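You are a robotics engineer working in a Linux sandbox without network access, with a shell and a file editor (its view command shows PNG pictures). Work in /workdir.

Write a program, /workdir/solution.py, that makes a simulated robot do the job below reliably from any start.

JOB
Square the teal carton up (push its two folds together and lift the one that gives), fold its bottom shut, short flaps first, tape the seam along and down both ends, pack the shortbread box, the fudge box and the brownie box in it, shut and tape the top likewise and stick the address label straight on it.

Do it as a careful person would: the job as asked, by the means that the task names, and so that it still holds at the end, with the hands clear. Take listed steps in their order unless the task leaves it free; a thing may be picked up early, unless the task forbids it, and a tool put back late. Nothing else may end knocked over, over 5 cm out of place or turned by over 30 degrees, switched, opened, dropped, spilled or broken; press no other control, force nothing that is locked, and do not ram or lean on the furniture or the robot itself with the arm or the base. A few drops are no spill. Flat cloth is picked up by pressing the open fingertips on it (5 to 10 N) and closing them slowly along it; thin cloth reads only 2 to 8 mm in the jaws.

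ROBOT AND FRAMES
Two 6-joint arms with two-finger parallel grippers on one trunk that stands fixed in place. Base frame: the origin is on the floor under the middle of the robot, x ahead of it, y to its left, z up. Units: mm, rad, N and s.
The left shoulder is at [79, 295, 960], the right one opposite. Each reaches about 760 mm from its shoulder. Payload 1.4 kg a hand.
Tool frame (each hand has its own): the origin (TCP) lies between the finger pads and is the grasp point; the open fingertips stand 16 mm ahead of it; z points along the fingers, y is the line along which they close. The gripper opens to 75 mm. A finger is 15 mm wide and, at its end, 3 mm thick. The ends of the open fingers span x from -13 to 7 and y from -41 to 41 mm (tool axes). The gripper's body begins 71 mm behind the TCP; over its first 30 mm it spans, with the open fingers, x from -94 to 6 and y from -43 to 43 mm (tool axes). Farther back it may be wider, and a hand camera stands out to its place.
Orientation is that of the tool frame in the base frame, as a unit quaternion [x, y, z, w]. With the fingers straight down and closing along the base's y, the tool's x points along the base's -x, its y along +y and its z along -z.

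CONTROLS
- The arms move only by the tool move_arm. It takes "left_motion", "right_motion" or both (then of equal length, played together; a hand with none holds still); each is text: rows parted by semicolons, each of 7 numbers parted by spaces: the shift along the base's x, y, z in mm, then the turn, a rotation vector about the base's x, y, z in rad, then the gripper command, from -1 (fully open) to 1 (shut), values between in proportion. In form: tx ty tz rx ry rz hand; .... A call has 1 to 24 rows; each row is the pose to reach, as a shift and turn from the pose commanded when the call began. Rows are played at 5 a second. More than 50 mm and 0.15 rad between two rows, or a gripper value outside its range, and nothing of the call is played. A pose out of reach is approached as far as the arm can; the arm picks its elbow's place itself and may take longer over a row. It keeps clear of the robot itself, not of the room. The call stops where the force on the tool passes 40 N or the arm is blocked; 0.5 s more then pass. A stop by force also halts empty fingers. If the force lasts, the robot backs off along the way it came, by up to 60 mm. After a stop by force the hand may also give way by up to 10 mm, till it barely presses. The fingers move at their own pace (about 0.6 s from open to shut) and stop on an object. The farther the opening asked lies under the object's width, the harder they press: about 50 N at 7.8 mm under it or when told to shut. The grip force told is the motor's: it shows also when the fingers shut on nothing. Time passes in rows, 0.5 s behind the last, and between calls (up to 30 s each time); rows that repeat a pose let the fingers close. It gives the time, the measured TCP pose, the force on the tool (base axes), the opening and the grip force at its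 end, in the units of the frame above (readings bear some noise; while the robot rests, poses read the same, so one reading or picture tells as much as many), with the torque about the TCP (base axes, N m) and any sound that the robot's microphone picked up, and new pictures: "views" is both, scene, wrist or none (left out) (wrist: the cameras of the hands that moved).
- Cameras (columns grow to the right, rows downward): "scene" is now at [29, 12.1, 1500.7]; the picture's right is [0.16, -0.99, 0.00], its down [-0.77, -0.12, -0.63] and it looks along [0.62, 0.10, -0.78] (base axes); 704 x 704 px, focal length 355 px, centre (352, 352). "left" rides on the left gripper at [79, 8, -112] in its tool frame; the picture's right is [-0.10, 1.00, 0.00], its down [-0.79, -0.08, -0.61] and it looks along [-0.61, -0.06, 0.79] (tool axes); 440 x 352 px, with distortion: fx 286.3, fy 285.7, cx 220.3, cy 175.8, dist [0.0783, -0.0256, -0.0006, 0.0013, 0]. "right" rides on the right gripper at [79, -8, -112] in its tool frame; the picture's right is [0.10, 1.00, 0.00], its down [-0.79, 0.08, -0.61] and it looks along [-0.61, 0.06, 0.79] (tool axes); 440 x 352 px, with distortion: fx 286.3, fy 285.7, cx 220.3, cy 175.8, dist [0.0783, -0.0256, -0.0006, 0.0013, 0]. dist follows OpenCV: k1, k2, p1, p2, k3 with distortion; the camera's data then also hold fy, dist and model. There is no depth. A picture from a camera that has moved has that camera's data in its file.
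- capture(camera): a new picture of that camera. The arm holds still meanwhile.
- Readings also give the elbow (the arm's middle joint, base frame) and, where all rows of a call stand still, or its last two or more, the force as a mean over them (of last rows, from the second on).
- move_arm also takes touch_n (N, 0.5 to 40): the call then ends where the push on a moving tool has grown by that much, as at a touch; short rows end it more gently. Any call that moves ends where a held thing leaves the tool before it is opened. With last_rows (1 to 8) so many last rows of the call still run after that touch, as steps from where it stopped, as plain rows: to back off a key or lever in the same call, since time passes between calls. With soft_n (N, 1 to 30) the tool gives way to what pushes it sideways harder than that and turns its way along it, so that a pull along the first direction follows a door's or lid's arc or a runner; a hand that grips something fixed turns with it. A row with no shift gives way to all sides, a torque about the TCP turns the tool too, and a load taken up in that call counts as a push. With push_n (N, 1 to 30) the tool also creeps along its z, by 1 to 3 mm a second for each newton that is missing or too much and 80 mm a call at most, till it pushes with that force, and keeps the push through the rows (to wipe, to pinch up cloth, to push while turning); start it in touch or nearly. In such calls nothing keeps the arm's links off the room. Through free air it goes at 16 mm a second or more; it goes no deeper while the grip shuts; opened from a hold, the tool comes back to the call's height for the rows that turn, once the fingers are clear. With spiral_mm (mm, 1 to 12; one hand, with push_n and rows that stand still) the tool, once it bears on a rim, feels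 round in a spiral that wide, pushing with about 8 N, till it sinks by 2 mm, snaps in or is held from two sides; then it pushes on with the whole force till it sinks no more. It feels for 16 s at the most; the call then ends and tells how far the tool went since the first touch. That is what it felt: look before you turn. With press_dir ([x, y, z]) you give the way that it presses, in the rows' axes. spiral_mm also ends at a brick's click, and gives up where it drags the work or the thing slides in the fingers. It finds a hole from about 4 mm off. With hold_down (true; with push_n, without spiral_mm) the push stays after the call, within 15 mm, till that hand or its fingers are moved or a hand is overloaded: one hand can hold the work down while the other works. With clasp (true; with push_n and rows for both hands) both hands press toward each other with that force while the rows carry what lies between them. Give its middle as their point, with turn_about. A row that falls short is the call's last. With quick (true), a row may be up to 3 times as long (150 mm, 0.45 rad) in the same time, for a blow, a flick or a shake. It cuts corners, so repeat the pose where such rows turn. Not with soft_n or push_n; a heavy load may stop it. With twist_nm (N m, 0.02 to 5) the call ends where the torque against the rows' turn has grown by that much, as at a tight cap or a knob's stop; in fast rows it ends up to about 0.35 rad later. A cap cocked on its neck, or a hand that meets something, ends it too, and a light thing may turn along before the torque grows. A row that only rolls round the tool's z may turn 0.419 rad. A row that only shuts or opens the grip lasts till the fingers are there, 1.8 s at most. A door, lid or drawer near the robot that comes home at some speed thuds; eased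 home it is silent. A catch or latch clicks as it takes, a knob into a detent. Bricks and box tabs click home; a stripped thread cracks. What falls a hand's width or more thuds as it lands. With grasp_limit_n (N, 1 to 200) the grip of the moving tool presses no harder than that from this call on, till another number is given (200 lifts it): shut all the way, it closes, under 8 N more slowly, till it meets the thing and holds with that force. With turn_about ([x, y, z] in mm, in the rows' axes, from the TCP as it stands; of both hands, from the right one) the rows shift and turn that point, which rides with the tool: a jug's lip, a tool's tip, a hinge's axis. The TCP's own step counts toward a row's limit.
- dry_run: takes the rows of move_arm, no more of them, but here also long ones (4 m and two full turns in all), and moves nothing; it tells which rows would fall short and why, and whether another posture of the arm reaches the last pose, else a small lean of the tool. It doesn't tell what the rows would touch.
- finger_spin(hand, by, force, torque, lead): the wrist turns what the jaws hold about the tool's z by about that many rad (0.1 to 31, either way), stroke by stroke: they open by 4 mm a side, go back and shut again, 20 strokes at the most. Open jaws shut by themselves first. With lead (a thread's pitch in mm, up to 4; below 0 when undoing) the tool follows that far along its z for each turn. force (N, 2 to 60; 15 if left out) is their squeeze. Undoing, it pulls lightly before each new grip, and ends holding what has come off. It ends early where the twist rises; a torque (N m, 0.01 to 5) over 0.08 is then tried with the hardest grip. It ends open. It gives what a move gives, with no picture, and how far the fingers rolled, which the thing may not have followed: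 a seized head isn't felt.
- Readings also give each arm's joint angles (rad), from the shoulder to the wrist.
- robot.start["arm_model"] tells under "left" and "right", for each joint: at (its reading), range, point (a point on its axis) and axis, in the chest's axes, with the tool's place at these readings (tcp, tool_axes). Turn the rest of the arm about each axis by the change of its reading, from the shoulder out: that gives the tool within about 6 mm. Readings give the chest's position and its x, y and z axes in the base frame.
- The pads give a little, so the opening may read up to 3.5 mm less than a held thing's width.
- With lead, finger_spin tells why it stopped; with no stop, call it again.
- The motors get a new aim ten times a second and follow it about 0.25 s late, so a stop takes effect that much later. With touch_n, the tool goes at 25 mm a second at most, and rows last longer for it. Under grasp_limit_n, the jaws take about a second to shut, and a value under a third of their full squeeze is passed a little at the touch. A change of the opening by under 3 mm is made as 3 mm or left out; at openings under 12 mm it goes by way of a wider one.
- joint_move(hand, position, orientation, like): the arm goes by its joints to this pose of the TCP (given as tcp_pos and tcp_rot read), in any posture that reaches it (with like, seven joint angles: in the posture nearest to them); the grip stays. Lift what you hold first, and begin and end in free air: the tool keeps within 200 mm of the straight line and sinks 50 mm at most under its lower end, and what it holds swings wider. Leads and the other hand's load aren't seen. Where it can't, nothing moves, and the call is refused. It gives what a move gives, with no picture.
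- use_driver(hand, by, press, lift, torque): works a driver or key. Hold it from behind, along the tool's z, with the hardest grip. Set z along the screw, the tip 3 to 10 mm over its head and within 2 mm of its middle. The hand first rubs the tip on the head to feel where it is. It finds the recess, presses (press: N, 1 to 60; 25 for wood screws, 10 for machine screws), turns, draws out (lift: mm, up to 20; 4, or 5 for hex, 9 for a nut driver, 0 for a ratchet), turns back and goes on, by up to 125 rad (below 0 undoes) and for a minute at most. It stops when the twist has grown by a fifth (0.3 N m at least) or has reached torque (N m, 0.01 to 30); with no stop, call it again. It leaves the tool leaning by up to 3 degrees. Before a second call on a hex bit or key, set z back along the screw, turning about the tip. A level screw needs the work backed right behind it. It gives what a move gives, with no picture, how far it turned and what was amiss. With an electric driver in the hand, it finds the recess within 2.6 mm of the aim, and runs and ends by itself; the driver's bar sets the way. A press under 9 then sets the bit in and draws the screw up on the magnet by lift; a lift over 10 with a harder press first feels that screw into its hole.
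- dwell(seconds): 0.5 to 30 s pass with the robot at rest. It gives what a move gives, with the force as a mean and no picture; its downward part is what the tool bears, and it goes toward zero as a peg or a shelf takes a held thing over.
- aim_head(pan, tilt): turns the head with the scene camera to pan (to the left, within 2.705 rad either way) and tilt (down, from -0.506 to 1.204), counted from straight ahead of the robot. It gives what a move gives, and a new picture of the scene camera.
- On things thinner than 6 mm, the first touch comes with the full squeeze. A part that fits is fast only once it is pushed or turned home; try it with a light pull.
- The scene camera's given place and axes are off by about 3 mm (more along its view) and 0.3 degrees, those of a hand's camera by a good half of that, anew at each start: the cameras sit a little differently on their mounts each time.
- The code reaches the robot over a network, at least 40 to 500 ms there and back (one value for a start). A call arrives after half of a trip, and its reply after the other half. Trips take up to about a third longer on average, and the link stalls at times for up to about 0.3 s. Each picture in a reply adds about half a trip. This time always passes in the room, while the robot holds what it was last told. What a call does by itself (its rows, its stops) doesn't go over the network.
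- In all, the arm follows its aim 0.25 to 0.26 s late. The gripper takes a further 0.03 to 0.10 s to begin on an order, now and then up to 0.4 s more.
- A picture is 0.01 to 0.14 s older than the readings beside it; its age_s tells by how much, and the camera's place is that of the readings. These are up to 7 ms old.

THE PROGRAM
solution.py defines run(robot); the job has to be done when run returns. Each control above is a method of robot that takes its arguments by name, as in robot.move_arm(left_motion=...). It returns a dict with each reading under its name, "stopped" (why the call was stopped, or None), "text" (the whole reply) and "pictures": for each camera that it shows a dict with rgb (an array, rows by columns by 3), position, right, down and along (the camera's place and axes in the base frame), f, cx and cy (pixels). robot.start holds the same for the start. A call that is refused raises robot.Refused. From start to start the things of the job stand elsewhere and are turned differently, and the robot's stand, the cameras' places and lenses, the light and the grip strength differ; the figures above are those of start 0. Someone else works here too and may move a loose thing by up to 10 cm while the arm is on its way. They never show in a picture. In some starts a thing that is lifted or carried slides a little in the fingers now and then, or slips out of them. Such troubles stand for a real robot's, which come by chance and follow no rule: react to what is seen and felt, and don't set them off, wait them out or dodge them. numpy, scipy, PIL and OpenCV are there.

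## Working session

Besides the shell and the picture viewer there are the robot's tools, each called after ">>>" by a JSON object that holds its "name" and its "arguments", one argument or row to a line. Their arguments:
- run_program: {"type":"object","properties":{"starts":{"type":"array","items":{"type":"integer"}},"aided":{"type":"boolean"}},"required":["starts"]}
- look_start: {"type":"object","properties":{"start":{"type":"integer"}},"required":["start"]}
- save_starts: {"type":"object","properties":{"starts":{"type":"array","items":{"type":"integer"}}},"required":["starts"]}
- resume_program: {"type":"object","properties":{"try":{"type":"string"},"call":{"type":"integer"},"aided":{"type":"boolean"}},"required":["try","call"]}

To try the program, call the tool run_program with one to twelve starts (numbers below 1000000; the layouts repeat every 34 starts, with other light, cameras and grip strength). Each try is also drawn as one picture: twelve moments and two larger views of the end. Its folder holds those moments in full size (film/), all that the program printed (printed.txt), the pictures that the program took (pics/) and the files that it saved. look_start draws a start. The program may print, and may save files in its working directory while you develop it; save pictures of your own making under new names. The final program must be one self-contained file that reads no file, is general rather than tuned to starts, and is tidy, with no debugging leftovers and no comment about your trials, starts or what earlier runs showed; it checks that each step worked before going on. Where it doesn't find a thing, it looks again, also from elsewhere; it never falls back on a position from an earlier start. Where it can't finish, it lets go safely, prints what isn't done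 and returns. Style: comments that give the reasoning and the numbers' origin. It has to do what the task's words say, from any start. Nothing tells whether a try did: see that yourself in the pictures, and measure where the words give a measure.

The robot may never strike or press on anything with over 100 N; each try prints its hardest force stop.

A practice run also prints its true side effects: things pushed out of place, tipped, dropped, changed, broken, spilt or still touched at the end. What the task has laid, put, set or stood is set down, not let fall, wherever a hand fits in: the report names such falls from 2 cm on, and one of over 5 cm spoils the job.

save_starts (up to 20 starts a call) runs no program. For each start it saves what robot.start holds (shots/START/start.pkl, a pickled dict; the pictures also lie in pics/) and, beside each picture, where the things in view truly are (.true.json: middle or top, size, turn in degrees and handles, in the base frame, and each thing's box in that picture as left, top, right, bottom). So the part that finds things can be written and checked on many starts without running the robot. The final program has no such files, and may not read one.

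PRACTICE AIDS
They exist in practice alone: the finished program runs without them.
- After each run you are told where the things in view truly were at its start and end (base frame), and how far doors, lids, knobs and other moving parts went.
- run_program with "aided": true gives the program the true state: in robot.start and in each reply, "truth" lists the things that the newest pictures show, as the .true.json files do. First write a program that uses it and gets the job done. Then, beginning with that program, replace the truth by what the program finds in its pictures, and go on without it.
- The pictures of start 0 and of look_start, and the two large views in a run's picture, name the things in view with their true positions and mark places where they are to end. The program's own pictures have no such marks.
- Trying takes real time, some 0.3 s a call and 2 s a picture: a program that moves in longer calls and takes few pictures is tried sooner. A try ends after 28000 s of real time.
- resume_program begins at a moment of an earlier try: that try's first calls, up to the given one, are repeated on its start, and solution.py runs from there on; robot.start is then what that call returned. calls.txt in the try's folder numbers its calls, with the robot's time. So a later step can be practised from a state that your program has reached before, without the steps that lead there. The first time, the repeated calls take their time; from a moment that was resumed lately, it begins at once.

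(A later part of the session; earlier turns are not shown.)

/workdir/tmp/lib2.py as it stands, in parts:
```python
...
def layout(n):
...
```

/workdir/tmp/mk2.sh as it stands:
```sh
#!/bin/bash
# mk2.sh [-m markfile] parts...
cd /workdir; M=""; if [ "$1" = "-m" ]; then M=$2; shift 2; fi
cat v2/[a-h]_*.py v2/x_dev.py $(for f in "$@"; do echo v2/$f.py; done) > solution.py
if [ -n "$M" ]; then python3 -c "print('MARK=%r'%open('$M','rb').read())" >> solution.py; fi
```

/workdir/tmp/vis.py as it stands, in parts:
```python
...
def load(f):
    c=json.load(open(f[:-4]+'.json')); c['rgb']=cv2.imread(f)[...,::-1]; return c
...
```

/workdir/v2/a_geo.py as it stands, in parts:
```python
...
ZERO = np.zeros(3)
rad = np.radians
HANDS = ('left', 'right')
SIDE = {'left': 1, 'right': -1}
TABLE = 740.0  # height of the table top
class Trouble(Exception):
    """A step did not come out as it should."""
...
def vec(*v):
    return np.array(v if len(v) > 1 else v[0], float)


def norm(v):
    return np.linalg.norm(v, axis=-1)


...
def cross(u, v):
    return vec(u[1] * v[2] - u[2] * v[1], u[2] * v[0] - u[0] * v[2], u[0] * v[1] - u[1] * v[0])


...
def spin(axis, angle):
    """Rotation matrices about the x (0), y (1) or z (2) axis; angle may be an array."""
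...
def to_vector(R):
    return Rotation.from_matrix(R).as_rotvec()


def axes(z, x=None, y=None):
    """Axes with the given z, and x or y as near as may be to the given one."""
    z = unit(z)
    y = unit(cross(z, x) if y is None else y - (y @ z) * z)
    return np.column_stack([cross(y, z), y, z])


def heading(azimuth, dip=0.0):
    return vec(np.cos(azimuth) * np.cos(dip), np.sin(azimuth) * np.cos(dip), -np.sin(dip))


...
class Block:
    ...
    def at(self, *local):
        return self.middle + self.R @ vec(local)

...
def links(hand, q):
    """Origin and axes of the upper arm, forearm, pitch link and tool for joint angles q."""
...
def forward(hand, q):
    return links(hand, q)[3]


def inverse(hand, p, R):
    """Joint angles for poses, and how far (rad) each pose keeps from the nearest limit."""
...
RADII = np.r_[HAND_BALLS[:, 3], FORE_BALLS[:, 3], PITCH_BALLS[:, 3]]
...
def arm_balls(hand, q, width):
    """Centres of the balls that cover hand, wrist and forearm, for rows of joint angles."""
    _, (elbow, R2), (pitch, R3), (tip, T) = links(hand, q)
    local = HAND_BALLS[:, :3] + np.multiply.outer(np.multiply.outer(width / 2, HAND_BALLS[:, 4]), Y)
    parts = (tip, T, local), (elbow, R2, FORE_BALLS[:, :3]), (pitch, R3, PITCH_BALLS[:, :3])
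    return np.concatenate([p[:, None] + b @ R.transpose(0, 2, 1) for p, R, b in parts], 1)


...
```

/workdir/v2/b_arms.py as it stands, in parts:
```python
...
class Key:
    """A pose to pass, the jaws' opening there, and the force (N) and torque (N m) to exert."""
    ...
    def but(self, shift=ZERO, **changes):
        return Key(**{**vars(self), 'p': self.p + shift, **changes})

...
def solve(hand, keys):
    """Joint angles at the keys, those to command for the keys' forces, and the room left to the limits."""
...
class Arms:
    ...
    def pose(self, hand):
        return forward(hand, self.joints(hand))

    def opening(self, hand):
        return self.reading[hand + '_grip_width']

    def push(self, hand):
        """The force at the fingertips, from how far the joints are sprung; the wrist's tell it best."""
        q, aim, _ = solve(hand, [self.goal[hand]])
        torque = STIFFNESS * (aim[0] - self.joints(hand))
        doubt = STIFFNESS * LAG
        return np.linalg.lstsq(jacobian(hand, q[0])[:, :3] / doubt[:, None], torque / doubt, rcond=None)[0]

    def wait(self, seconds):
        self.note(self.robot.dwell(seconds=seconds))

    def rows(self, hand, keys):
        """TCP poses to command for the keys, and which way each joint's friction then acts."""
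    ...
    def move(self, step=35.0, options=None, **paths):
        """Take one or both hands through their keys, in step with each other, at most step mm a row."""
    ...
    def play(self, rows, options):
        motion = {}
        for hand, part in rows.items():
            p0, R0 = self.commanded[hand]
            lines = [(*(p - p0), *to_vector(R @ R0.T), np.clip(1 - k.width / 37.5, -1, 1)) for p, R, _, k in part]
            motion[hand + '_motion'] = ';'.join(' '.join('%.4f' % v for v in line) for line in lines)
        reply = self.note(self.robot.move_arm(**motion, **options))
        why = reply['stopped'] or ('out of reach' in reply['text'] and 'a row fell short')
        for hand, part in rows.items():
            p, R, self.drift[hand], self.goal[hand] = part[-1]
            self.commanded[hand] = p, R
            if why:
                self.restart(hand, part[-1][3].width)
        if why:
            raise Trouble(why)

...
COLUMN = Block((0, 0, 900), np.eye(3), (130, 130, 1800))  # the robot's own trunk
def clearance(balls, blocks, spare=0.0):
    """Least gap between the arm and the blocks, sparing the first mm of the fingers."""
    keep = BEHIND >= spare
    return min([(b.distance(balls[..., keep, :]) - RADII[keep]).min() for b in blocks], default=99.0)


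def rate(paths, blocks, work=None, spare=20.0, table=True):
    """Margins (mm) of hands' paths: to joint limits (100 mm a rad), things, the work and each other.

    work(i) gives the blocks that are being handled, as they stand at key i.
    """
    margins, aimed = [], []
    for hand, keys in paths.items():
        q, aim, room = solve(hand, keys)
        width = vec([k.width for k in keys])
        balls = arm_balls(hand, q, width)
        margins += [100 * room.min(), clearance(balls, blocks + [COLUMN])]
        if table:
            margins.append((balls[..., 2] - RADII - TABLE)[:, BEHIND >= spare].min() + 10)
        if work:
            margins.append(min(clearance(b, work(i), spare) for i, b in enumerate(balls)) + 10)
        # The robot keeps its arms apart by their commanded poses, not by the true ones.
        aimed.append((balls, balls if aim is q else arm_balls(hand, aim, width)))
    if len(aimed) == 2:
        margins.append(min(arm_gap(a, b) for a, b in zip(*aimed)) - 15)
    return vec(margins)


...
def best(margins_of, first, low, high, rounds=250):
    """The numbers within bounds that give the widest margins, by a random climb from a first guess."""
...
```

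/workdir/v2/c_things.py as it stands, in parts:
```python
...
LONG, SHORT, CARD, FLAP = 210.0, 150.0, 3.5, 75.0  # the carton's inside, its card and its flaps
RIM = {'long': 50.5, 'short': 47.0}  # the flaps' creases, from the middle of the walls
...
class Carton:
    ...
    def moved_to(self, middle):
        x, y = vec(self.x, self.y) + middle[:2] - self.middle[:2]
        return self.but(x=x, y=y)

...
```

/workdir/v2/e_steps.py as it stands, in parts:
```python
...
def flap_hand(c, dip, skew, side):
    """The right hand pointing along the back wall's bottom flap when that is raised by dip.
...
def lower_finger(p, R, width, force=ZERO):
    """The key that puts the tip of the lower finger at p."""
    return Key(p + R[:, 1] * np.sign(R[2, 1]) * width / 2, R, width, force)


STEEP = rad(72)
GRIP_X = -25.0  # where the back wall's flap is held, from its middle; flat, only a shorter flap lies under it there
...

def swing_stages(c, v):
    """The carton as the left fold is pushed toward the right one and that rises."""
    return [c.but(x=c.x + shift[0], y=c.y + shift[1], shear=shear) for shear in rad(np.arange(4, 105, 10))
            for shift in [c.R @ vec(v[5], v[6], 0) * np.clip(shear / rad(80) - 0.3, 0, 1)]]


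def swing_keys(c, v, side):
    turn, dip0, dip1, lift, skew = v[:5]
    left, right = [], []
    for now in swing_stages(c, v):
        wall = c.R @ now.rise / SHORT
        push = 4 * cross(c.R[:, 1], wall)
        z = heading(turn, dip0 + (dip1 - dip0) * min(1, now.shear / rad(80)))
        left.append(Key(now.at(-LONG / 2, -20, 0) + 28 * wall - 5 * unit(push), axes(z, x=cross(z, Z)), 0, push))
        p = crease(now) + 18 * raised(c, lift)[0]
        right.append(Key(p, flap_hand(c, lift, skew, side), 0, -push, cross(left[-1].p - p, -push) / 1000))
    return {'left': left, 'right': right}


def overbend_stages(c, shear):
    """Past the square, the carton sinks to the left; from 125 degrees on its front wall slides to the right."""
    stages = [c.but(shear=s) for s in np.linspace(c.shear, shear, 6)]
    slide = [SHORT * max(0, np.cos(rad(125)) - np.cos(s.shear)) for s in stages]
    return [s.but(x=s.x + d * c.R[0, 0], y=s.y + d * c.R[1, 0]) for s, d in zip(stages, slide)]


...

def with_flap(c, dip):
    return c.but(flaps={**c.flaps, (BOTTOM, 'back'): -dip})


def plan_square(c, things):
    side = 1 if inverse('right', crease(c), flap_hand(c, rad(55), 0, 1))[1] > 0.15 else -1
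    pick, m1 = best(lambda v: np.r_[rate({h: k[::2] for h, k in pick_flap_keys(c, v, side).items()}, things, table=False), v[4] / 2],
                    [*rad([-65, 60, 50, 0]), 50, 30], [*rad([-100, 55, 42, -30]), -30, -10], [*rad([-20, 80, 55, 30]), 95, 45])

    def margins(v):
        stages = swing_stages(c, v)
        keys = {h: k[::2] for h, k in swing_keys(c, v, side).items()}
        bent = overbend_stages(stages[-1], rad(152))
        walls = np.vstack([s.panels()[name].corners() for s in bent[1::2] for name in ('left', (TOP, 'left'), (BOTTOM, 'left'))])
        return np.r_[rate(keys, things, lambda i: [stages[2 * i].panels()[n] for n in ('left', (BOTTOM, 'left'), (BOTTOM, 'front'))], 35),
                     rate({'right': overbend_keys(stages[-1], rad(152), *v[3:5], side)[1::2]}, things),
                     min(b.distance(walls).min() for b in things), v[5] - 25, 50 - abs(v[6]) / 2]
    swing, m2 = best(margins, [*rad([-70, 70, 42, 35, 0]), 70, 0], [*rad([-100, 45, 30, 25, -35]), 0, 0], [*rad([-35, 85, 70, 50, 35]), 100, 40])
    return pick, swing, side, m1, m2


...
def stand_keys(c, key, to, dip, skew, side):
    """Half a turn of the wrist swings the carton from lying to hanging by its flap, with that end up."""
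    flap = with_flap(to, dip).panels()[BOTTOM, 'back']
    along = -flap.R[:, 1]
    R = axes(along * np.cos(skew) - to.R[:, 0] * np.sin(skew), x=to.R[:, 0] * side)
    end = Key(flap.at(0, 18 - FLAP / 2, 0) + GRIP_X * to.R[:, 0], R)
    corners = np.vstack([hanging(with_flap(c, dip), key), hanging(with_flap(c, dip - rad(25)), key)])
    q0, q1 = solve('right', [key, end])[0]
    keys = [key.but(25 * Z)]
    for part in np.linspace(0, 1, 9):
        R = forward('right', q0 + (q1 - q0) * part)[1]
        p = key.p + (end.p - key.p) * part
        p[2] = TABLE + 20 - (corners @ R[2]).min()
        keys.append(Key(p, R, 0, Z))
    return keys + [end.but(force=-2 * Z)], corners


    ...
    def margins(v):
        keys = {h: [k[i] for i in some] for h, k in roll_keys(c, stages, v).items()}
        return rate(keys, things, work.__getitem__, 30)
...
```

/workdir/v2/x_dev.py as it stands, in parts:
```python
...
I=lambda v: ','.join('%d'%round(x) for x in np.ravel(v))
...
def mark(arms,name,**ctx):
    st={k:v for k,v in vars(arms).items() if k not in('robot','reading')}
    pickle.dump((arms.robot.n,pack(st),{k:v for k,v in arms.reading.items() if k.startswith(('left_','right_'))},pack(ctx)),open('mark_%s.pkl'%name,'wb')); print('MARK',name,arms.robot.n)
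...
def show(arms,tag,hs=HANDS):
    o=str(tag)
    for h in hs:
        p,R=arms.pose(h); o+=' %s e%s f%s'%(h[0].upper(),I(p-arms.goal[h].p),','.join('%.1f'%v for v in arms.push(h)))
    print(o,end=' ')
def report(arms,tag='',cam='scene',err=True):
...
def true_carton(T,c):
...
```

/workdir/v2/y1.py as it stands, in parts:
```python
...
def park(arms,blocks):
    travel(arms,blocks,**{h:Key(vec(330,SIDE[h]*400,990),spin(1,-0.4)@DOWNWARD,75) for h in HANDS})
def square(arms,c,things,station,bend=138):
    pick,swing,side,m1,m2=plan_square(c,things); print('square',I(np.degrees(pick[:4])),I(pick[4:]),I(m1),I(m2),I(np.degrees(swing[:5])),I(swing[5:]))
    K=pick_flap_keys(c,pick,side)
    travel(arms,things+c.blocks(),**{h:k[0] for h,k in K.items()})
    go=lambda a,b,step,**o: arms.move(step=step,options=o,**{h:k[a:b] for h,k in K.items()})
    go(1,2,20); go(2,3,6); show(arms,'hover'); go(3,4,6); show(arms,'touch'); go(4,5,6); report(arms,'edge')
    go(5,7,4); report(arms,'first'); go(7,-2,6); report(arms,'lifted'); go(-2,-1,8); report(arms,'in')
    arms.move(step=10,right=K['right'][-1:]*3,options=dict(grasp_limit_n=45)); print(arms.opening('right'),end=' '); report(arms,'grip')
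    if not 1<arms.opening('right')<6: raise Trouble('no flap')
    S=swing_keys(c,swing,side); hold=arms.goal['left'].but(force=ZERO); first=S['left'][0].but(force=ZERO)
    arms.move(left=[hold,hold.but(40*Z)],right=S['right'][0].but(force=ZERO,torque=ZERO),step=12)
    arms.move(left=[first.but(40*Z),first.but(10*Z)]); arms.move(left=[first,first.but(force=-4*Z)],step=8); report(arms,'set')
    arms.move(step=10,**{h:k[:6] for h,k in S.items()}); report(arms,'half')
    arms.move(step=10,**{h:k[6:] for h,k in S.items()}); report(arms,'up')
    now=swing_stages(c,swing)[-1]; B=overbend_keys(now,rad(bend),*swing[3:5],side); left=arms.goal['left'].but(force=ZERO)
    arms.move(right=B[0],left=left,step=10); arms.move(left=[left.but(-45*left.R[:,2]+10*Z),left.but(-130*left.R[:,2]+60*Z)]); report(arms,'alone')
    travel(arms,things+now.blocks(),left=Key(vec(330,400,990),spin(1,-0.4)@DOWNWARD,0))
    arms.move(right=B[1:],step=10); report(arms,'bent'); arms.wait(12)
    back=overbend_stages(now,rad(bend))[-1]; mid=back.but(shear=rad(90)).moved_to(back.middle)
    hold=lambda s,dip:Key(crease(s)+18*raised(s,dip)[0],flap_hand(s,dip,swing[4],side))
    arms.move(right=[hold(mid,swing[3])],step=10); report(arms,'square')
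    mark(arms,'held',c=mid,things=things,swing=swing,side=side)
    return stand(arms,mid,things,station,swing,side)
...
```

```bash
cd /workdir; python3 - <<'E'
s=open('v2/b_arms.py').read()
s=s.replace("""        aimed.append((balls, balls if aim is q else arm_balls(hand, aim, width)))
""","""        aimed.append((balls, balls if aim is q else arm_balls(hand, aim, width)))
        # It takes an arm for blocked that stays some 120 mm behind its command.
        margins.append(125 - norm(aimed[-1][1] - balls)[:, 0].max())
""")
open('v2/b_arms.py','w').write(s)
s=open('v2/e_steps.py').read()
a=s.index("STEEP = rad"); b=s.index("def swing_stages")
s=s[:a]+'''PRY_X = -75.0  # along the back wall's flap, from its middle: here the front wall's flap lies flat beneath it, 5 mm lower
GRIP_X = 0.0


def crease(c, x=GRIP_X):
    return c.at(*(c.rise + (x, -RIM['long'], CARD / 2)))


def raised(c, dip):
    """Unit vectors out along the back wall's bottom flap, and off its outer face."""
    return c.R @ vec(0, -np.cos(dip), np.sin(dip)), c.R @ vec(0, np.sin(dip), np.cos(dip))


def flap_edge(c, angle, x=PRY_X):
    out, off = raised(c, angle)
    return crease(c, x) + FLAP * out - CARD / 2 * off


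def pick_flap_keys(c, v, side):
    """The left hand holds the flat carton down; the right wedges the upper flap's edge up and takes it."""
    turn, dip, lift, skew, x, y = v
    z = heading(turn, dip)
    hold = Key(c.at(x, y, CARD), axes(z, y=cross(Z, z)), 75)
    R = flap_hand(c, lift, 0, side)
    right = [lower_finger(flap_edge(c, 0) + 12 * c.R[:, 1] + 60 * Z, R, 75)]
    for part, over in ((0, 6), (0.5, 15), (1, 25)):
        right.append(lower_finger(flap_edge(c, lift * part) + over * R[:, 2], R, 75, 5 * raised(c, lift)[1]))
    out, off = raised(c, lift)
    R = flap_hand(c, lift, skew, side)
    right += [lower_finger(crease(c) + reach * out, R, width, 4 * off) for reach, width in ((45, 75), (18, 75), (18, 0))]
    return {'left': [hold.but(60 * Z)] + [hold.but(force=-HOLD_N * Z - c.R[:, 1])] * 6, 'right': right}


HOLD_N = 16.0


'''+s[b:]
a=s.index("    pick, m1 = best"); b=s.index("    def margins(v):\n        stages = swing")
s=s[:a]+'''    pick, m1 = best(lambda v: np.r_[rate(pick_flap_keys(c, v, side), things, table=False), 40 - v[5] / 2, 95 - 85 * v[2]],
                    [*rad([-65, 70, 45, 0]), 20, 10], [*rad([-110, 55, 38, -30]), -30, -20], [*rad([-20, 85, 55, 30]), 80, 45])

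'''+s[b:]
open('v2/e_steps.py','w').write(s)
s=open('v2/y1.py').read()
a=s.index("    go=lambda"); b=s.index("    arms.move(step=10,right=K['right'][-1:]*3")
s=s[:a]+'''    hold=K['left'][1]; R=K['right'][0].R; ahead=c.R[:,1]; edge=flap_edge(c,0); lift=pick[2]
    low=lambda p,F=ZERO: lower_finger(p,R,75,F); tip=lambda: arms.pose('right')[0]-(low(ZERO).p)
    top=edge+12*ahead+CARD*Z
    arms.move(step=20,left=hold.but(10*Z,force=ZERO),right=low(top+12*Z)); arms.move(step=6,left=hold,right=[low(top),low(top-3*Z,-1.5*Z)])
    dz=(tip()-top)[2]; print('dz %.1f'%dz,end=' '); start=edge-12*ahead; start[2]=TABLE+3.5+dz
    arms.move(step=10,right=[low(top+(dz+8)*Z),low(start+16*Z),low(start)]); miss=(tip()-start)[2]; show(arms,'hover',['right'])
    arms.move(step=5,right=low(start+20*ahead-miss*Z)); show(arms,'touch',['right']); p=tip(); print(I(p-edge))
    shift=((p-edge)@ahead)*ahead+dz*Z; normal=raised(c,lift)[1]
    arms.move(step=5,right=[low(p,2*ahead),low(p+3*Z,2.5*ahead+1*Z)]); print('pop',I(tip()-edge-shift),end=' '); report(arms)
    angles=rad(np.arange(0,60,0.5)); reach=vec([flap_edge(c,a)@normal for a in angles])
    for i in range(10):
        p=tip()-shift; a=np.interp(p@normal,reach,angles); N=arms.push('right')@normal
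        print('a %.0f over %.0f N %.1f'%(np.degrees(a),(p-flap_edge(c,a))@R[:,2],N),end=' '); report(arms)
        if a>rad(27): break
        arms.move(right=[low(shift+flap_edge(c,a)+(6+18*a)*R[:,2],max(N+1.5,3)*normal)]*2)
    arms.move(step=8,right=[k.but(shift) for k in K['right'][3:-1]]); report(arms,'in')
'''+s[b:]
open('v2/y1.py','w').write(s)
E
tmp/mk2.sh y1 r1; python3 tmp/fake2.py 24
```

```text
.  square -105,55,38,-11 -30,3 54,36,36,51,87,90,28,39,39 66,42,41,27,107,53,101,59,56,75,75,97,77,110,108,27,27,50 -77,83,30,50,-2 52,0
dz -11.7 11,3,-18
pop 12,9,11 .  a 14 over 13 N 0.3 .  a 34 over 17 N 0.2 .  . in 3.2 . grip . set . half . up . alone . bent . square MARK held 33
100,100,92,85,82,83,91,96,73,40,40 934,929,957,983,1003,1014,1014,1002,979,948,928
. off . side . over . down . stood {}
MARK stood 44

sim 71 s, cpu 7 s
```

>>> {"name": "run_program", "arguments": {
  "starts": [24],
  "aided": true
}}

```text
start 24: the program ran to its end; ended at 101 s after 61 calls; force stops 0; side effects: none; picture: runs/038_start24/film.png
truly, at the start (base frame, mm): teal carton middle [475.0, -55.0, 742.0], turned -90.0 degrees; shortbread box middle [335.0, 226.0, 759.0], turned 105.0 degrees; teal carton inside top [430.0, -55.0, 818.0], turned -90.0 degrees; fudge box middle [483.0, 241.0, 756.0], turned 157.0 degrees; brownie box middle [641.0, -105.0, 758.0], turned -86.0 degrees; address label middle [593.0, 195.0, 815.0], turned -90.0 degrees; teal carton back bottom flap middle [386.0, -205.0, 751.0], turned to 0.0 degrees (shut 90.0, open 0.0); teal carton front bottom flap middle [386.0, -55.0, 742.0], turned to 0.0 degrees (shut 90.0, open 0.0); teal carton left bottom flap middle [390.0, -25.0, 748.0], turned to 0.0 degrees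 (shut 90.0, open 0.0); teal carton back wall middle [475.0, -205.0, 751.0], turned to 178.0 degrees (shut 90.0, open 0.0); swirl lollipop middle [448.0, 408.0, 779.0], turned -90.0 degrees; peppermint stick middle [401.0, 408.0, 772.0], turned 0.0 degrees; teal carton left wall middle [475.0, -25.0, 748.0], turned to 2.0 degrees (shut 90.0, open 0.0); teal carton back top flap middle [564.0, -205.0, 751.0], turned to 0.0 degrees (shut 90.0, open 0.0); green-dotted tree biscuit middle [555.0, 386.0, 783.0], turned 0.0 degrees; label feeder middle [631.0, 195.0, 777.0], turned -90.0 degrees
truly, at the end (base frame, mm): teal carton middle [493.0, -239.0, 764.0], turned 105.0 degrees; shortbread box middle [335.0, 226.0, 759.0], turned 105.0 degrees; fudge box middle [483.0, 241.0, 756.0], turned 157.0 degrees; brownie box middle [672.0, -81.0, 758.0], turned -76.0 degrees; address label middle [593.0, 195.0, 815.0], turned -90.0 degrees; swirl lollipop middle [448.0, 408.0, 779.0], turned -90.0 degrees; peppermint stick middle [401.0, 408.0, 772.0], turned 0.0 degrees; teal carton left bottom flap middle [419.0, -290.0, 764.0], turned to -0.5 degrees (shut 90.0, open 0.0); teal carton front bottom flap middle [408.0, -262.0, 772.0], turned to 0.3 degrees (shut 90.0, open 0.0); red tape gun middle [504.0, -428.0, 769.0], turned 5.0 degrees; biscuit holder middle [510.0, 408.0, 755.0], turned -90.0 degrees; gingerbread roof middle [555.0, 430.0, 792.0], turned 0.0 degrees; teal carton left wall middle [500.0, -269.0, 756.0], turned to 3.1 degrees (shut 90.0, open 0.0); gingerbread roof middle [555.0, 474.0, 792.0], turned 0.0 degrees; green-dotted tree biscuit middle [555.0, 386.0, 783.0], turned 0.0 degrees; teal carton back bottom flap middle [369.0, -117.0, 749.0],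 turned to -16.7 degrees (shut 90.0, open 0.0)
truly, parts that move: teal carton back bottom flap turns from 90 (shut) to 0 (open) degrees: 0 at the start, -48.1 to 0.5 on the way, -16.7 at the end; teal carton front bottom flap turns from 90 (shut) to 0 (open) degrees: 0 at the start, 0 to 0.3 on the way, 0.3 at the end; teal carton left bottom flap turns from 90 (shut) to 0 (open) degrees: 0 at the start, -0.5 to 0 on the way, -0.5 at the end; teal carton back wall turns from 90 (shut) to 0 (open) degrees: 178 at the start, 137.1 to 178 on the way, 176.9 at the end; teal carton left wall turns from 90 (shut) to 0 (open) degrees: 2 at the start, 2 to 43 on the way, 3.1 at the end; teal carton back top flap turns from 90 (shut) to 0 (open) degrees: 0 at the start, -0.2 to 0.9 on the way, 0.9 at the end; teal carton left top flap turns from 90 (shut) to 0 (open) degrees: 0 at the start, -0.9 to 0 on the way, -0.9 at the end; teal carton front top flap turns from 90 (shut) to 0 (open) degrees: 0 at the start, -0.2 to 2.7 on the way, 2.1 at the end
-0.1,-1.4 # lw=2 | 476,-55,742 y-90 t0
a 3 over 8 N 2.4  L e-5,1,0 f-0.6,0.1,-15.0 R e1,-1,3 f2.0,0.2,1.5 # bbf=-3 lw=2 | 477,-55,742 y-89 t0
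a 6 over 9 N 2.9  L e-5,1,0 f-0.6,0.1,-15.0 R e2,-1,2 f2.3,0.2,1.9 # bbf=-5 lw=2 | 477,-55,742 y-89 t0
a 9 over 10 N 3.7  L e-5,1,0 f-0.6,0.2,-15.0 R e2,-1,3 f2.5,0.2,2.7 # bbf=-7 lw=2 | 477,-55,742 y-89 t0
a 11 over 10 N 4.5  L e-5,1,0 f-0.6,0.2,-15.0 R e1,-2,2 f3.5,0.3,2.9 # bbf=-9 lw=2 | 477,-55,742 y-89 t0
a 13 over 10 N 5.2  L e-4,0,0 f-0.7,0.2,-15.0 R e1,-2,2 f4.3,0.3,3.3 # bbf=-11 lw=2 | 477,-55,742 y-89 t0
a 16 over 11 N 6.0  L e-5,0,0 f-0.7,0.3,-14.9 R e2,-3,3 f3.8,0.8,4.7 # bbf=-13 lw=2 | 478,-56,742 y-89 t0
a 19 over 12 N 6.4  L e-5,0,0 f-0.7,0.3,-14.9 R e2,-4,3 f4.9,0.7,4.2 # bbf=-15 lw=2 | 479,-56,742 y-89 t0
a 23 over 12 N 6.4  L e-4,0,0 f-0.7,0.3,-14.9 R e2,-5,5 f4.9,0.8,4.3 # bbf=-20 lw=2 | 479,-56,742 y-88 t0
a 29 over 13 N 6.2  L e-4,0,0 f-0.8,0.4,-14.9 R e3,-6,6 f5.3,0.9,3.7 # bbf=-24 lw=2 | 480,-56,742 y-88 t0
in L e4,-2,0 f-1.7,0.7,-15.8 R e1,6,5 f5.8,-1.7,0.9 # bbf=-18 lw=2 | 498,-51,742 y-76 t0
5.6 grip L e5,-3,0 f-1.8,0.7,-15.7 R e12,5,19 f3.1,-1.6,-3.8 # bbf=-22 lw=2 | 501,-49,742 y-74 t0
set L e-1,-1,6 f0.2,-0.2,-5.1 R e17,2,21 f4.2,-0.6,-11.5 # bbf=-30 lw=3 | 501,-51,748 y-72 t4
half L e8,6,1 f-0.8,-5.3,-3.5 R e7,-4,13 f4.4,6.5,-6.4 # bbf=-45 ftf=2 lw=35 | 500,-57,749 y-82 t4
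up L e18,13,6 f-1.7,-9.8,-1.6 R e-3,-43,13 f4.1,12.8,-8.1 # bbf=-47 lw=43 | 511,-53,751 y-90 t5
alone L e1,0,-2 f-0.5,0.3,-0.1 R e-8,-15,-8 f2.0,3.5,-3.6 # bbf=-36 ftf=2 lw=22 | 485,27,770 y-88 t13
bent L e-2,-4,0 f-0.0,0.5,0.5 R e-21,-49,-18 f4.2,7.7,-1.7 # bbf=-48 ftf=2 lw=2 | 491,37,758 y-93 t7
square L e-3,-4,0 f-0.0,0.4,0.6 R e-2,-12,-4 f0.4,1.9,-0.1 # bbf=-30 ftf=2 lw=18 | 486,28,784 y-89 t20
MARK held 49
99,99,92,84,81,83,90,96,73,40,41 934,929,957,982,1002,1013,1013,1002,979,948,928
off L e-3,-4,0 f-0.0,0.4,0.6 R e-1,-11,-4 f0.1,1.8,1.1 # bbf=-26 lw=20 | 476,27,795 y-88 t25
side L e-3,-4,0 f-0.0,0.4,0.6 R e-2,-2,-3 f-0.1,0.0,2.0 # bbf=-22 lw=26 | 568,-37,988 y-175 t77
over L e-3,-4,0 f-0.1,0.4,0.8 R e1,1,7 f4.0,2.2,-3.0 # bbf=-24 lw=16 | 524,-226,884 y101 t116
down L e-3,-4,0 f-0.1,0.4,0.8 R e0,3,2 f4.5,1.8,-6.4 # bbf=-11 lw=15 | 524,-222,869 y101 t128
stood L e-4,-4,0 f0.2,0.4,0.4 R e-2,-2,-2 f0.4,0.2,-0.3 # lw=3 | 493,-239,764 y105 t175
{'teal carton': {'name': 'teal carton', 'centre': [493.0, -239.0, 764.0], 'size': [210.0, 101.0, 4.0], 'yaw': 105.0, 'tilt': 175, 'foot_top_z': [758.0, 771.0]}}
MARK stood 60
```

```bash
cd /workdir; python3 - <<'E'
s=open('v2/e_steps.py').read()
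a=s.index("def pick_flap_keys"); b=s.index("def swing_stages")
s=s[:a]+'''def flap_key(c, dip, skew, side, x=GRIP_X, reach=GRIP_REACH, width=0.0):
    return Key(crease(c, x) + reach * raised(c, dip)[0], flap_hand(c, dip, skew, side), width)


def pick_flap_keys(c, v, side):
    """The left hand holds the flat carton down; the right wedges the upper flap's edge up, bends it and takes it."""
    turn, dip, lift, skew, x, y = v
    z = heading(turn, dip)
    hold = Key(c.at(x, y, CARD), axes(z, y=cross(Z, z)), 75)
    R = flap_hand(c, lift, 0, side)
    right = [lower_finger(flap_edge(c, 0) + 12 * c.R[:, 1] + 60 * Z, R, PRY_WIDTH)]
    for angle, over in ((0, 6), (rad(27), 20)):
        right.append(lower_finger(flap_edge(c, angle) + over * R[:, 2], R, PRY_WIDTH, 6 * raised(c, lift)[1]))
    right += [flap_key(c, angle, 0, side, PRY_X, 55).but(torque=-LONG_NM * c.R[:, 0]) for angle in (lift, rad(60))]
    right += [flap_key(c, lift, 0, side, PRY_X, 55, 40), flap_key(c, lift, skew, side, reach=50, width=40), flap_key(c, lift, skew, side, width=16)]
    return {'left': [hold.but(60 * Z)] + [hold.but(force=-HOLD_N * Z - 2 * c.R[:, 1])] * 7, 'right': right}


HOLD_N = 16.0
PRY_WIDTH = 36.0
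LONG_NM = 0.4


'''+s[b:]
s=s.replace("GRIP_X = 0.0","GRIP_X, GRIP_REACH = -10.0, 25.0")
s=s.replace("push = 4 * cross(c.R[:, 1], wall)","push = 6.5 * cross(c.R[:, 1], wall)")
s=s.replace("""        p = crease(now) + 18 * raised(c, lift)[0]
        right.append(Key(p, flap_hand(c, lift, skew, side), 0, -push, cross(left[-1].p - p, -push) / 1000))""","""        key = flap_key(now, lift, skew, side)
        right.append(key.but(force=-push, torque=cross(left[-1].p - key.p, -push) / 1000))""")
a=s.index("def overbend_stages"); b=s.index("def with_flap")
s=s[:a]+'''def overbend_stages(c):
    return [c.but(shear=s) for s in np.linspace(c.shear, rad(135), 4)]


def overbend_keys(c, lift, skew, side):
    keys = []
    for now in overbend_stages(c):
        key, force = flap_key(now, lift, skew, side), -8 * Z - 2 * c.R[:, 0] * (now.shear < rad(125))
        keys.append(key.but(force=force, torque=cross(now.at(-70, -RIM['long'], 0) - key.p, force) / 1000))
    return keys


'''+s[b:]
s=s.replace("overbend_stages(stages[-1], rad(152))","overbend_stages(stages[-1])").replace("overbend_keys(stages[-1], rad(152), *v[3:5], side)","overbend_keys(stages[-1], *v[3:5], side)")
s=s.replace("40 - v[5] / 2, 95 - 85 * v[2]]","45 - v[5] / 3, 25 + v[4] / 4, 90 - 85 * v[2]]").replace("[*rad([-110, 55, 38, -30]), -30, -20]","[*rad([-110, 55, 35, -30]), -30, -20]")
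s=s.replace("    def margins(v):\n        stages = swing_stages(c, v)","    def margins(v):\n        v[4] = pick[3]\n        stages = swing_stages(c, v)")
s=s.replace("flap.at(0, 18 - FLAP / 2, 0)","flap.at(0, GRIP_REACH - FLAP / 2, 0)")
open('v2/e_steps.py','w').write(s)
s=open('v2/y1.py').read()
s=s.replace("lower_finger(p,R,75,F)","lower_finger(p,R,PRY_WIDTH,F)")
s=s.replace("""        print('a %.0f over %.0f N %.1f'%(np.degrees(a),(p-flap_edge(c,a))@R[:,2],N),end=' '); report(arms)
""","""        print('[%.0f %.0f %.1f]'%(np.degrees(a),(p-flap_edge(c,a))@R[:,2],N),end=' ')
""").replace("(6+18*a)*R[:,2],max(N+1.5,3)*normal)","(6+26*a)*R[:,2],max(N+2,3.5)*normal)").replace("; print('pop',I(tip()-edge-shift),end=' '); report(arms)","")
a=s.index("    arms.move(step=8,right=[k.but(shift) for k in K['right'][3:-1]])"); b=s.index("    S=swing_keys")
s=s[:a]+'''    report(arms,'pried'); shift=shift-2*Z; Q=[k.but(shift) for k in K['right']]; k=arms.goal['right']
    arms.move(step=6,right=[lower_finger(shift+flap_edge(c,a)+20*R[:,2],R,w,5*normal) for w in (PRY_WIDTH,18,4)]+[Q[3]]*4,options=dict(grasp_limit_n=45)); print(arms.opening('right'),end=' '); report(arms,'edge grip')
    if not 1<arms.opening('right')<6.5: raise Trouble('no flap')
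    arms.move(step=10,right=Q[4]); report(arms,'bent'); arms.wait(3)
    arms.move(step=12,right=[Q[5].but(width=0),Q[5].but(width=0),Q[5],Q[5]]); report(arms,'let go')
    arms.move(step=12,right=Q[6:]+[Q[7].but(width=0)]*5); print(arms.opening('right'),end=' '); report(arms,'grip')
    if not 1<arms.opening('right')<6.5: raise Trouble('no flap')
    mark(arms,'grip',c=c,things=things,swing=swing,side=side)
    return swing_up(arms,c,things,station,swing,side)
def swing_up(arms,c,things,station,swing,side):
'''+s[b:]
s=s.replace("overbend_keys(now,rad(bend),*swing[3:5],side)","overbend_keys(now,*swing[3:5],side)").replace("overbend_stages(now,rad(bend))[-1]; mid=back.but(shear=rad(90)).moved_to(back.middle)","now; mid=back.but(shear=rad(90))")
s=s.replace("hold=lambda s,dip:Key(crease(s)+18*raised(s,dip)[0],flap_hand(s,dip,swing[4],side))","hold=lambda s,dip:flap_key(s,dip,swing[4],side)")
s=s.replace("report(arms,'square')\n","T=report(arms,'square')\n    if abs(true_carton(T,mid).shear-1.57)>0.3: raise Trouble('not square')\n")
open('v2/y1.py','w').write(s)
E
tmp/mk2.sh y1 r1; python3 tmp/fake2.py 24
```

```text
.  square -94,60,35,-13 -21,17 40,51,25,47,76,88,29,39,20,38 65,43,41,27,93,70,100,57,45,54,29,82,70,147,81,35,64,50 -76,84,30,50,-13 89,0
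dz -8.8 11,2,-15
[11 10 0.4] [31 19 0.2] . pried 3.2 . edge grip . bent . let go 3.2 . grip MARK grip 19
. set . half . up . alone . bent . square MARK held 36
87,87,77,69,67,71,80,96,75,50,43 939,934,962,987,1006,1016,1015,1004,982,952,932
. off . side . over . down . stood {}
MARK stood 47

sim 80 s, cpu 7 s
```

>>> {"name": "run_program", "arguments": {
  "starts": [24],
  "aided": true
}}

```text
start 24: the program ran to its end; ended at 21 s after 7 calls; force stops 0; side effects: oc carton left is still touched; oc carton left top is still touched; picture: runs/039_start24/film.png
truly, at the start (base frame, mm): teal carton middle [475.0, -55.0, 742.0], turned -90.0 degrees; shortbread box middle [335.0, 226.0, 759.0], turned 105.0 degrees; teal carton inside top [430.0, -55.0, 818.0], turned -90.0 degrees; fudge box middle [483.0, 241.0, 756.0], turned 157.0 degrees; brownie box middle [641.0, -105.0, 758.0], turned -86.0 degrees; address label middle [593.0, 195.0, 815.0], turned -90.0 degrees; teal carton back bottom flap middle [386.0, -205.0, 751.0], turned to 0.0 degrees (shut 90.0, open 0.0); teal carton front bottom flap middle [386.0, -55.0, 742.0], turned to 0.0 degrees (shut 90.0, open 0.0); teal carton left bottom flap middle [390.0, -25.0, 748.0], turned to 0.0 degrees (shut 90.0, open 0.0); teal carton back wall middle [475.0, -205.0, 751.0], turned to 178.0 degrees (shut 90.0, open 0.0); swirl lollipop middle [448.0, 408.0, 779.0], turned -90.0 degrees; peppermint stick middle [401.0, 408.0, 772.0], turned 0.0 degrees; teal carton left wall middle [475.0, -25.0, 748.0], turned to 2.0 degrees (shut 90.0, open 0.0); teal carton back top flap middle [564.0, -205.0, 751.0], turned to 0.0 degrees (shut 90.0, open 0.0); green-dotted tree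 biscuit middle [555.0, 386.0, 783.0], turned 0.0 degrees; label feeder middle [631.0, 195.0, 777.0], turned -90.0 degrees
truly, at the end (base frame, mm): teal carton middle [475.0, -55.0, 742.0], turned -90.0 degrees; shortbread box middle [335.0, 226.0, 759.0], turned 105.0 degrees; teal carton inside top [430.0, -55.0, 818.0], turned -90.0 degrees; fudge box middle [483.0, 241.0, 756.0], turned 157.0 degrees; brownie box middle [641.0, -105.0, 758.0], turned -86.0 degrees; address label middle [593.0, 195.0, 815.0], turned -90.0 degrees; teal carton left wall middle [475.0, -25.0, 748.0], turned to 2.0 degrees (shut 90.0, open 0.0); teal carton left top flap middle [560.0, -25.0, 748.0], turned to 0.3 degrees (shut 90.0, open 0.0); teal carton front top flap middle [564.0, -55.0, 742.0], turned to 0.0 degrees (shut 90.0, open 0.0); teal carton back bottom flap middle [386.0, -205.0, 751.0], turned to 0.5 degrees (shut 90.0, open 0.0); teal carton front bottom flap middle [386.0, -55.0, 742.0], turned to -0.0 degrees (shut 90.0, open 0.0); teal carton left bottom flap middle [390.0, -25.0, 748.0], turned to 0.0 degrees (shut 90.0, open 0.0); teal carton right bottom flap middle [390.0, -235.0, 744.0], turned to -0.1 degrees (shut 90.0, open 0.0); teal carton back wall middle [475.0, -205.0, 751.0], turned to 178.0 degrees (shut 90.0, open 0.0); teal carton back top flap middle [564.0, -205.0, 751.0], turned to 0.0 degrees (shut 90.0, open 0.0); label feeder middle [631.0, 195.0, 777.0], turned -90.0 degrees
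truly, parts that move: teal carton back bottom flap turns from 90 (shut) to 0 (open) degrees: 0 at the start, 0 to 0.5 on the way, 0.5 at the end; teal carton front bottom flap turns from 90 (shut) to 0 (open) degrees: 0 at the start, 0 to 0 on the way, -0 at the end; teal carton left bottom flap turns from 90 (shut) to 0 (open) degrees: 0 at the start, 0 to 0 on the way, 0 at the end; teal carton back wall turns from 90 (shut) to 0 (open) degrees: 178 at the start, 178 to 178 on the way, 178 at the end; teal carton left wall turns from 90 (shut) to 0 (open) degrees: 2 at the start, 2 to 2 on the way, 2 at the end; teal carton back top flap turns from 90 (shut) to 0 (open) degrees: 0 at the start, 0 to 0 on the way, 0 at the end; teal carton left top flap turns from 90 (shut) to 0 (open) degrees: 0 at the start, 0 to 0.3 on the way, 0.3 at the end; teal carton front top flap turns from 90 (shut) to 0 (open) degrees: 0 at the start, 0 to 0 on the way, 0 at the end
 L e-1,-1,0 f-0.0,0.1,0.1 R e2,-2,1 f-0.0,0.2,-0.4 # | 475,-55,742 y-90 t0
square -95,59,35,-13 -17,18 39,75,24,47,76,88,29,39,21,38 67,78,41,28,94,70,100,57,45,54,29,83,70,147,81,35,64,50 -79,73,30,50,-13 89,0
dz 5.2 TROUBLE a row fell short [907, 976, 923, 307, 335]
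```

```bash
cd /workdir; sed -i "s/why = reply\['stopped'\] or ('out of reach' in reply\['text'\] and 'a row fell short')/why = reply['stopped'] or ' '.join(line for line in reply['text'].splitlines() if 'out of reach' in line)/" v2/b_arms.py; cat tmp/col2.py | head -40; cat > tmp/t.py <<'E'
exec(open('/workdir/tmp/lib2.py').read())
c,B=layout(24)
for dip in (35,38,42):
    k=lower_finger(vec(337,-130,748),flap_hand(c,rad(dip),0,1),36); q,_,room=solve('right',[k]); b=arm_balls('right',q,vec([36]))
    print(dip,q[0],room,clearance(b,[COLUMN]),[I(a[0]) for a in links('right',q[0])])
E
python3 tmp/t.py; grep -ho "the arm would[a-z' ]*" runs/*/printed.txt | sort | uniq -c
```

```text
exec(open('src/base.py').read())
import re,collections
from scipy.optimize import least_squares
O=[o for r in('021','023') for o in pickle.load(open(f'runs/{r}_start24/dry.pkl','rb')) if o]
S=[];free=[]
for pr,Rr,ps,pe,Rl,t in O:
    m=re.match(r'left hand would fall short: row 3 \(row 3: the arm would meet the other arm; short by ([\d.]+) mm',t)
    if m and 'right hand' not in t and float(m[1])<390:
        S.append((pr,Rr,pe+unit(ps-pe)*float(m[1]),Rl)); free.append((pr,Rr,pe+unit(ps-pe)*(float(m[1])+40),Rl))
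    elif t.startswith('every'): free.append((pr,Rr,pe,Rl))
def frames(h,p,R):
    q,_=ik(h,p,R); _,_,(Sh,E,P,W)=fk(h,q); R0=Rz(q[0])
    R3=R0@rv([0,q[1]+q[2]-np.pi/2,0]); R4=R3@rv([0,q[3],0])
    return [(P,R3),(W,R4),(W,R4@Rz(q[4])),(p,R)]
def pack(L):
    out=[]
    for h in('left','right'):
        F=[frames(h,*(s[2:] if h=='left' else s[:2])) for s in L]
        out.append((A([[f[0] for f in x] for x in F]),A([[f[1] for f in x] for x in F])))
    return out
PS,PF=pack(S),pack(free); print(len(S),len(free))
def world(P,x,link): return [o[:,link]+np.einsum('nkij,kj->nki',R[:,link],x[:,:3]) for o,R in P]
def gaps(P,x,link,jac=False):
    a,b=world(P,x,link); v=a[:,:,None]-b[:,None]; d=np.linalg.norm(v,axis=3)-x[:,3][:,None]-x[:,3][None]
    n=np.arange(len(d)); i,j=np.unravel_index(d.reshape(len(d),-1).argmin(1),d.shape[1:]); g=d[n,i,j]
    if not jac: return g,i,j
    u=v[n,i,j]; u/=np.linalg.norm(u,axis=1)[:,None]; J=np.zeros((len(d),len(x),4))
    J[n,i,:3]+=np.einsum('ni,nij->nj',u,P[0][1][n,link[i]]); J[n,j,:3]-=np.einsum('ni,nij->nj',u,P[1][1][n,link[j]]); J[n,i,3]-=1; J[n,j,3]-=1
    return g,J.reshape(len(d),-1)
def fit(x,link,it=30):
    x=x.copy()
    for k in range(it):
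        g,J=gaps(PS,x,link,True); gf,Jf=gaps(PF,x,link,True); m=gf<0
        g=np.r_[g,gf[m]]; J=np.vstack([J,Jf[m]]); w=1/np.sqrt(1+(g/4)**2)
        x-=0.8*np.linalg.solve(J.T@(J*w[:,None])+2*np.eye(x.size),J.T@(g*w)).reshape(x.shape); x[:,3]=np.maximum(x[:,3],5)
    g=gaps(PS,x,link)[0]; return x,np.abs(g).mean()+np.maximum(0,-gaps(PF,x,link)[0]).mean()
link=np.array([0,0,0,1,1,2,3,3,3,3,3,3]); x=A([[0,0,0,55],[-80,0,-10,50],[-170,0,-30,50],[0,0,0,50],[-40,0,0,50],[0,0,0,50],[-44,0,-120,50],[-44,0,-70,60],[-10,0,-10,30],[80,0,-118,30],[-80,0,-65,40],[-44,0,-166,50]])
x,c=fit(x,link); print(c); rng=np.random.default_rng(0); t0=time.time()
while time.time()-t0<150:
    g,i,j=gaps(PS,x,link); use=np.bincount(np.r_[i,j],minlength=len(x)); x2,l2=x.copy(),link.copy()
35 [ 1.    0.62  2.62 -0.75 -0.76 -0.84] [0.43] 66.40165188735449 ['71,-283,960', '154,-155,1175', '173,-124,926', '347,-130,763']
38 [ 0.98  0.58  2.6  -0.66 -0.71 -0.83] [0.45] 71.55517236591149 ['71,-283,960', '152,-164,1182', '180,-122,935', '348,-130,762']
42 [ 0.95  0.53  2.57 -0.53 -0.65 -0.82] [0.48] 78.40514840730896 ['72,-284,960', '149,-175,1188', '190,-119,945', '349,-130,761']
     11 the arm would meet the other arm
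```

```bash
cd /workdir; cat > v2/r2.py <<'E'
def dry(arms,hand,keys):
    p,R,_=arms.rows(hand,keys); p0,R0=arms.commanded[hand]
    return arms.robot.dry_run(**{hand+'_motion':';'.join(' '.join('%.4f'%v for v in (*(a-p0),*to_vector(b@R0.T),0)) for a,b in zip(p,R))})['text']
def main(arms,ctx):
    park(arms,[]); rng=np.random.default_rng(0); out=[]
    for hand in HANDS:
        q0=solve(hand,[arms.goal[hand]])[0][0]; n=0
        while n<(700 if hand=='right' else 100):
            p=vec(rng.uniform(170,480),SIDE[hand]*rng.uniform(-150,380),rng.uniform(745,1050))
            z=heading(rng.uniform(-1.6,1.6),rng.uniform(0.2,1.5)); R=axes(z,y=cross(Z,z))@spin(2,rng.uniform(-2,2))
            q,room=inverse(hand,p,R)
            if room<0.08: continue
            b=arm_balls(hand,q[None],vec([37.]))[0]
            if (b[:,0]-RADII).min()>170: continue
            n+=1; Q=np.linspace(q0,q,21)[1:]; P,Rs=forward(hand,Q)
            out.append((hand,Q-arms.zero[hand],dry(arms,hand,[Key(a,b) for a,b in zip(P,Rs)])))
    pickle.dump(out,open('dry.pkl','wb'))
E
tmp/mk2.sh y1 r2
```

```text
(no output)
```

>>> {"name": "run_program", "arguments": {
  "starts": [24]
}}

```text
start 24: the program ran to its end; ended at 91 s after 802 calls; force stops 0; side effects: none; picture: runs/040_start24/film.png
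truly, at the start (base frame, mm): teal carton middle [475.0, -55.0, 742.0], turned -90.0 degrees; shortbread box middle [335.0, 226.0, 759.0], turned 105.0 degrees; teal carton inside top [430.0, -55.0, 818.0], turned -90.0 degrees; fudge box middle [483.0, 241.0, 756.0], turned 157.0 degrees; brownie box middle [641.0, -105.0, 758.0], turned -86.0 degrees; address label middle [593.0, 195.0, 815.0], turned -90.0 degrees; teal carton back bottom flap middle [386.0, -205.0, 751.0], turned to 0.0 degrees (shut 90.0, open 0.0); teal carton front bottom flap middle [386.0, -55.0, 742.0], turned to 0.0 degrees (shut 90.0, open 0.0); teal carton left bottom flap middle [390.0, -25.0, 748.0], turned to 0.0 degrees (shut 90.0, open 0.0); teal carton back wall middle [475.0, -205.0, 751.0], turned to 178.0 degrees (shut 90.0, open 0.0); swirl lollipop middle [448.0, 408.0, 779.0], turned -90.0 degrees; peppermint stick middle [401.0, 408.0, 772.0], turned 0.0 degrees; teal carton left wall middle [475.0, -25.0, 748.0], turned to 2.0 degrees (shut 90.0, open 0.0); teal carton back top flap middle [564.0, -205.0, 751.0], turned to 0.0 degrees (shut 90.0, open 0.0); green-dotted tree biscuit middle [555.0, 386.0, 783.0], turned 0.0 degrees; label feeder middle [631.0, 195.0, 777.0], turned -90.0 degrees
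truly, at the end (base frame, mm): teal carton middle [475.0, -55.0, 742.0], turned -90.0 degrees; shortbread box middle [335.0, 226.0, 759.0], turned 105.0 degrees; fudge box middle [483.0, 241.0, 756.0], turned 157.0 degrees; brownie box middle [641.0, -105.0, 758.0], turned -86.0 degrees; address label middle [593.0, 195.0, 815.0], turned -90.0 degrees; swirl lollipop middle [448.0, 408.0, 779.0], turned -90.0 degrees; peppermint stick middle [401.0, 408.0, 772.0], turned 0.0 degrees; red tape gun middle [504.0, -428.0, 769.0], turned 5.0 degrees; teal carton right bottom flap middle [390.0, -235.0, 744.0], turned to -0.0 degrees (shut 90.0, open 0.0); biscuit holder middle [510.0, 408.0, 755.0], turned -90.0 degrees; gingerbread roof middle [555.0, 430.0, 792.0], turned 0.0 degrees; teal carton back bottom flap middle [386.0, -205.0, 751.0], turned to 0.0 degrees (shut 90.0, open 0.0); gingerbread roof middle [555.0, 474.0, 792.0], turned 0.0 degrees; green-dotted tree biscuit middle [555.0, 386.0, 783.0], turned 0.0 degrees; teal carton right wall middle [475.0, -235.0, 744.0], turned to 2.0 degrees (shut 90.0, open 0.0); teal carton back wall middle [475.0, -205.0, 751.0], turned to 178.0 degrees (shut 90.0, open 0.0)
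truly, parts that move: teal carton back bottom flap turns from 90 (shut) to 0 (open) degrees: 0 at the start, 0 to 0 on the way, 0 at the end; teal carton front bottom flap turns from 90 (shut) to 0 (open) degrees: 0 at the start, 0 to 0 on the way, 0 at the end; teal carton left bottom flap turns from 90 (shut) to 0 (open) degrees: 0 at the start, 0 to 0 on the way, 0 at the end; teal carton back wall turns from 90 (shut) to 0 (open) degrees: 178 at the start, 178 to 178 on the way, 178 at the end; teal carton left wall turns from 90 (shut) to 0 (open) degrees: 2 at the start, 2 to 2 on the way, 2 at the end; teal carton back top flap turns from 90 (shut) to 0 (open) degrees: 0 at the start, 0 to 0 on the way, 0 at the end; teal carton right bottom flap turns from 90 (shut) to 0 (open) degrees: -0 at the start, -0 to -0 on the way, -0 at the end; teal carton right wall turns from 90 (shut) to 0 (open) degrees: 2 at the start, 2 to 2 on the way, 2 at the end
```

```bash
cd /workdir; cat > tmp/t.py <<'E'
exec(open('/workdir/tmp/lib2.py').read())
import re,collections
O=pickle.load(open('runs/040_start24/dry.pkl','rb'))
C=collections.Counter(); S=[];F=[]
for h,Q,t in O:
    m=re.search(r'\(row (\d+): ([^;]*);',t)
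    C[h,m[2] if m else t[:40]]+=1
    if m: S.append((h,Q[int(m[1])-1],Q[max(0,int(m[1])-2)],m[2]))
    else: F.append((h,Q[-1]))
print(C)
for h,q,qp,w in S[:14]: print(h,w[-20:],q,I(links(h,q)[2][0]),I(forward(h,q)[0]))
print(max(q[2] for h,q in F))
E
python3 tmp/t.py
```

```text
Counter({('right', 'every row is in reach'): 605, ('right', "the arm would meet the robot's body"): 94, ('left', 'every row is in reach'): 86, ('left', "the arm would meet the robot's body"): 14, ('right', 'joint 6 at its end (1 is at the shoulder)'): 1})
left eet the robot's body [-0.87  0.24  2.61 -0.19 -0.14  0.97] 196,138,999 269,69,758
left eet the robot's body [-1.23  0.81  1.61  0.66  0.96 -0.72] 199,-93,997 316,-29,793
left eet the robot's body [-0.42  0.41  2.53  0.07  0.81 -0.02] 272,205,974 309,332,769
left eet the robot's body [-1.28  0.7   1.77  1.14  0.74 -1.18] 171,-73,1007 225,69,804
left eet the robot's body [-0.01 -0.98  2.73  0.43  0.24  0.1 ] 113,300,1122 294,346,944
left eet the robot's body [-1.09  0.49  2.05  0.99  0.52 -0.27] 214,6,1024 225,160,821
left eet the robot's body [-0.96  0.3   2.14  0.82  0.13 -0.57] 233,52,1063 194,110,812
left eet the robot's body [-1.58  0.63  1.69  0.87  1.15 -0.45] 56,-95,1052 214,-49,887
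left eet the robot's body [-0.86 -0.78  2.39  1.16  0.67 -0.12] 114,237,1197 221,281,976
left eet the robot's body [-0.68 -0.99  2.4   0.99  0.44 -0.34] 84,281,1204 230,245,996
left eet the robot's body [ 0.82  0.    2.36  1.21 -1.01  0.69] 221,471,1092 245,294,929
left eet the robot's body [-1.25  0.52  2.5  -0.5   0.96  0.5 ] 136,72,954 309,62,800
left eet the robot's body [-0.74  0.27  2.48 -0.16 -0.27 -0.57] 237,138,1012 262,19,786
left eet the robot's body [-0.15 -0.27  2.45  0.86  0.07  0.11] 243,272,1124 229,292,866
2.97441391284831
```

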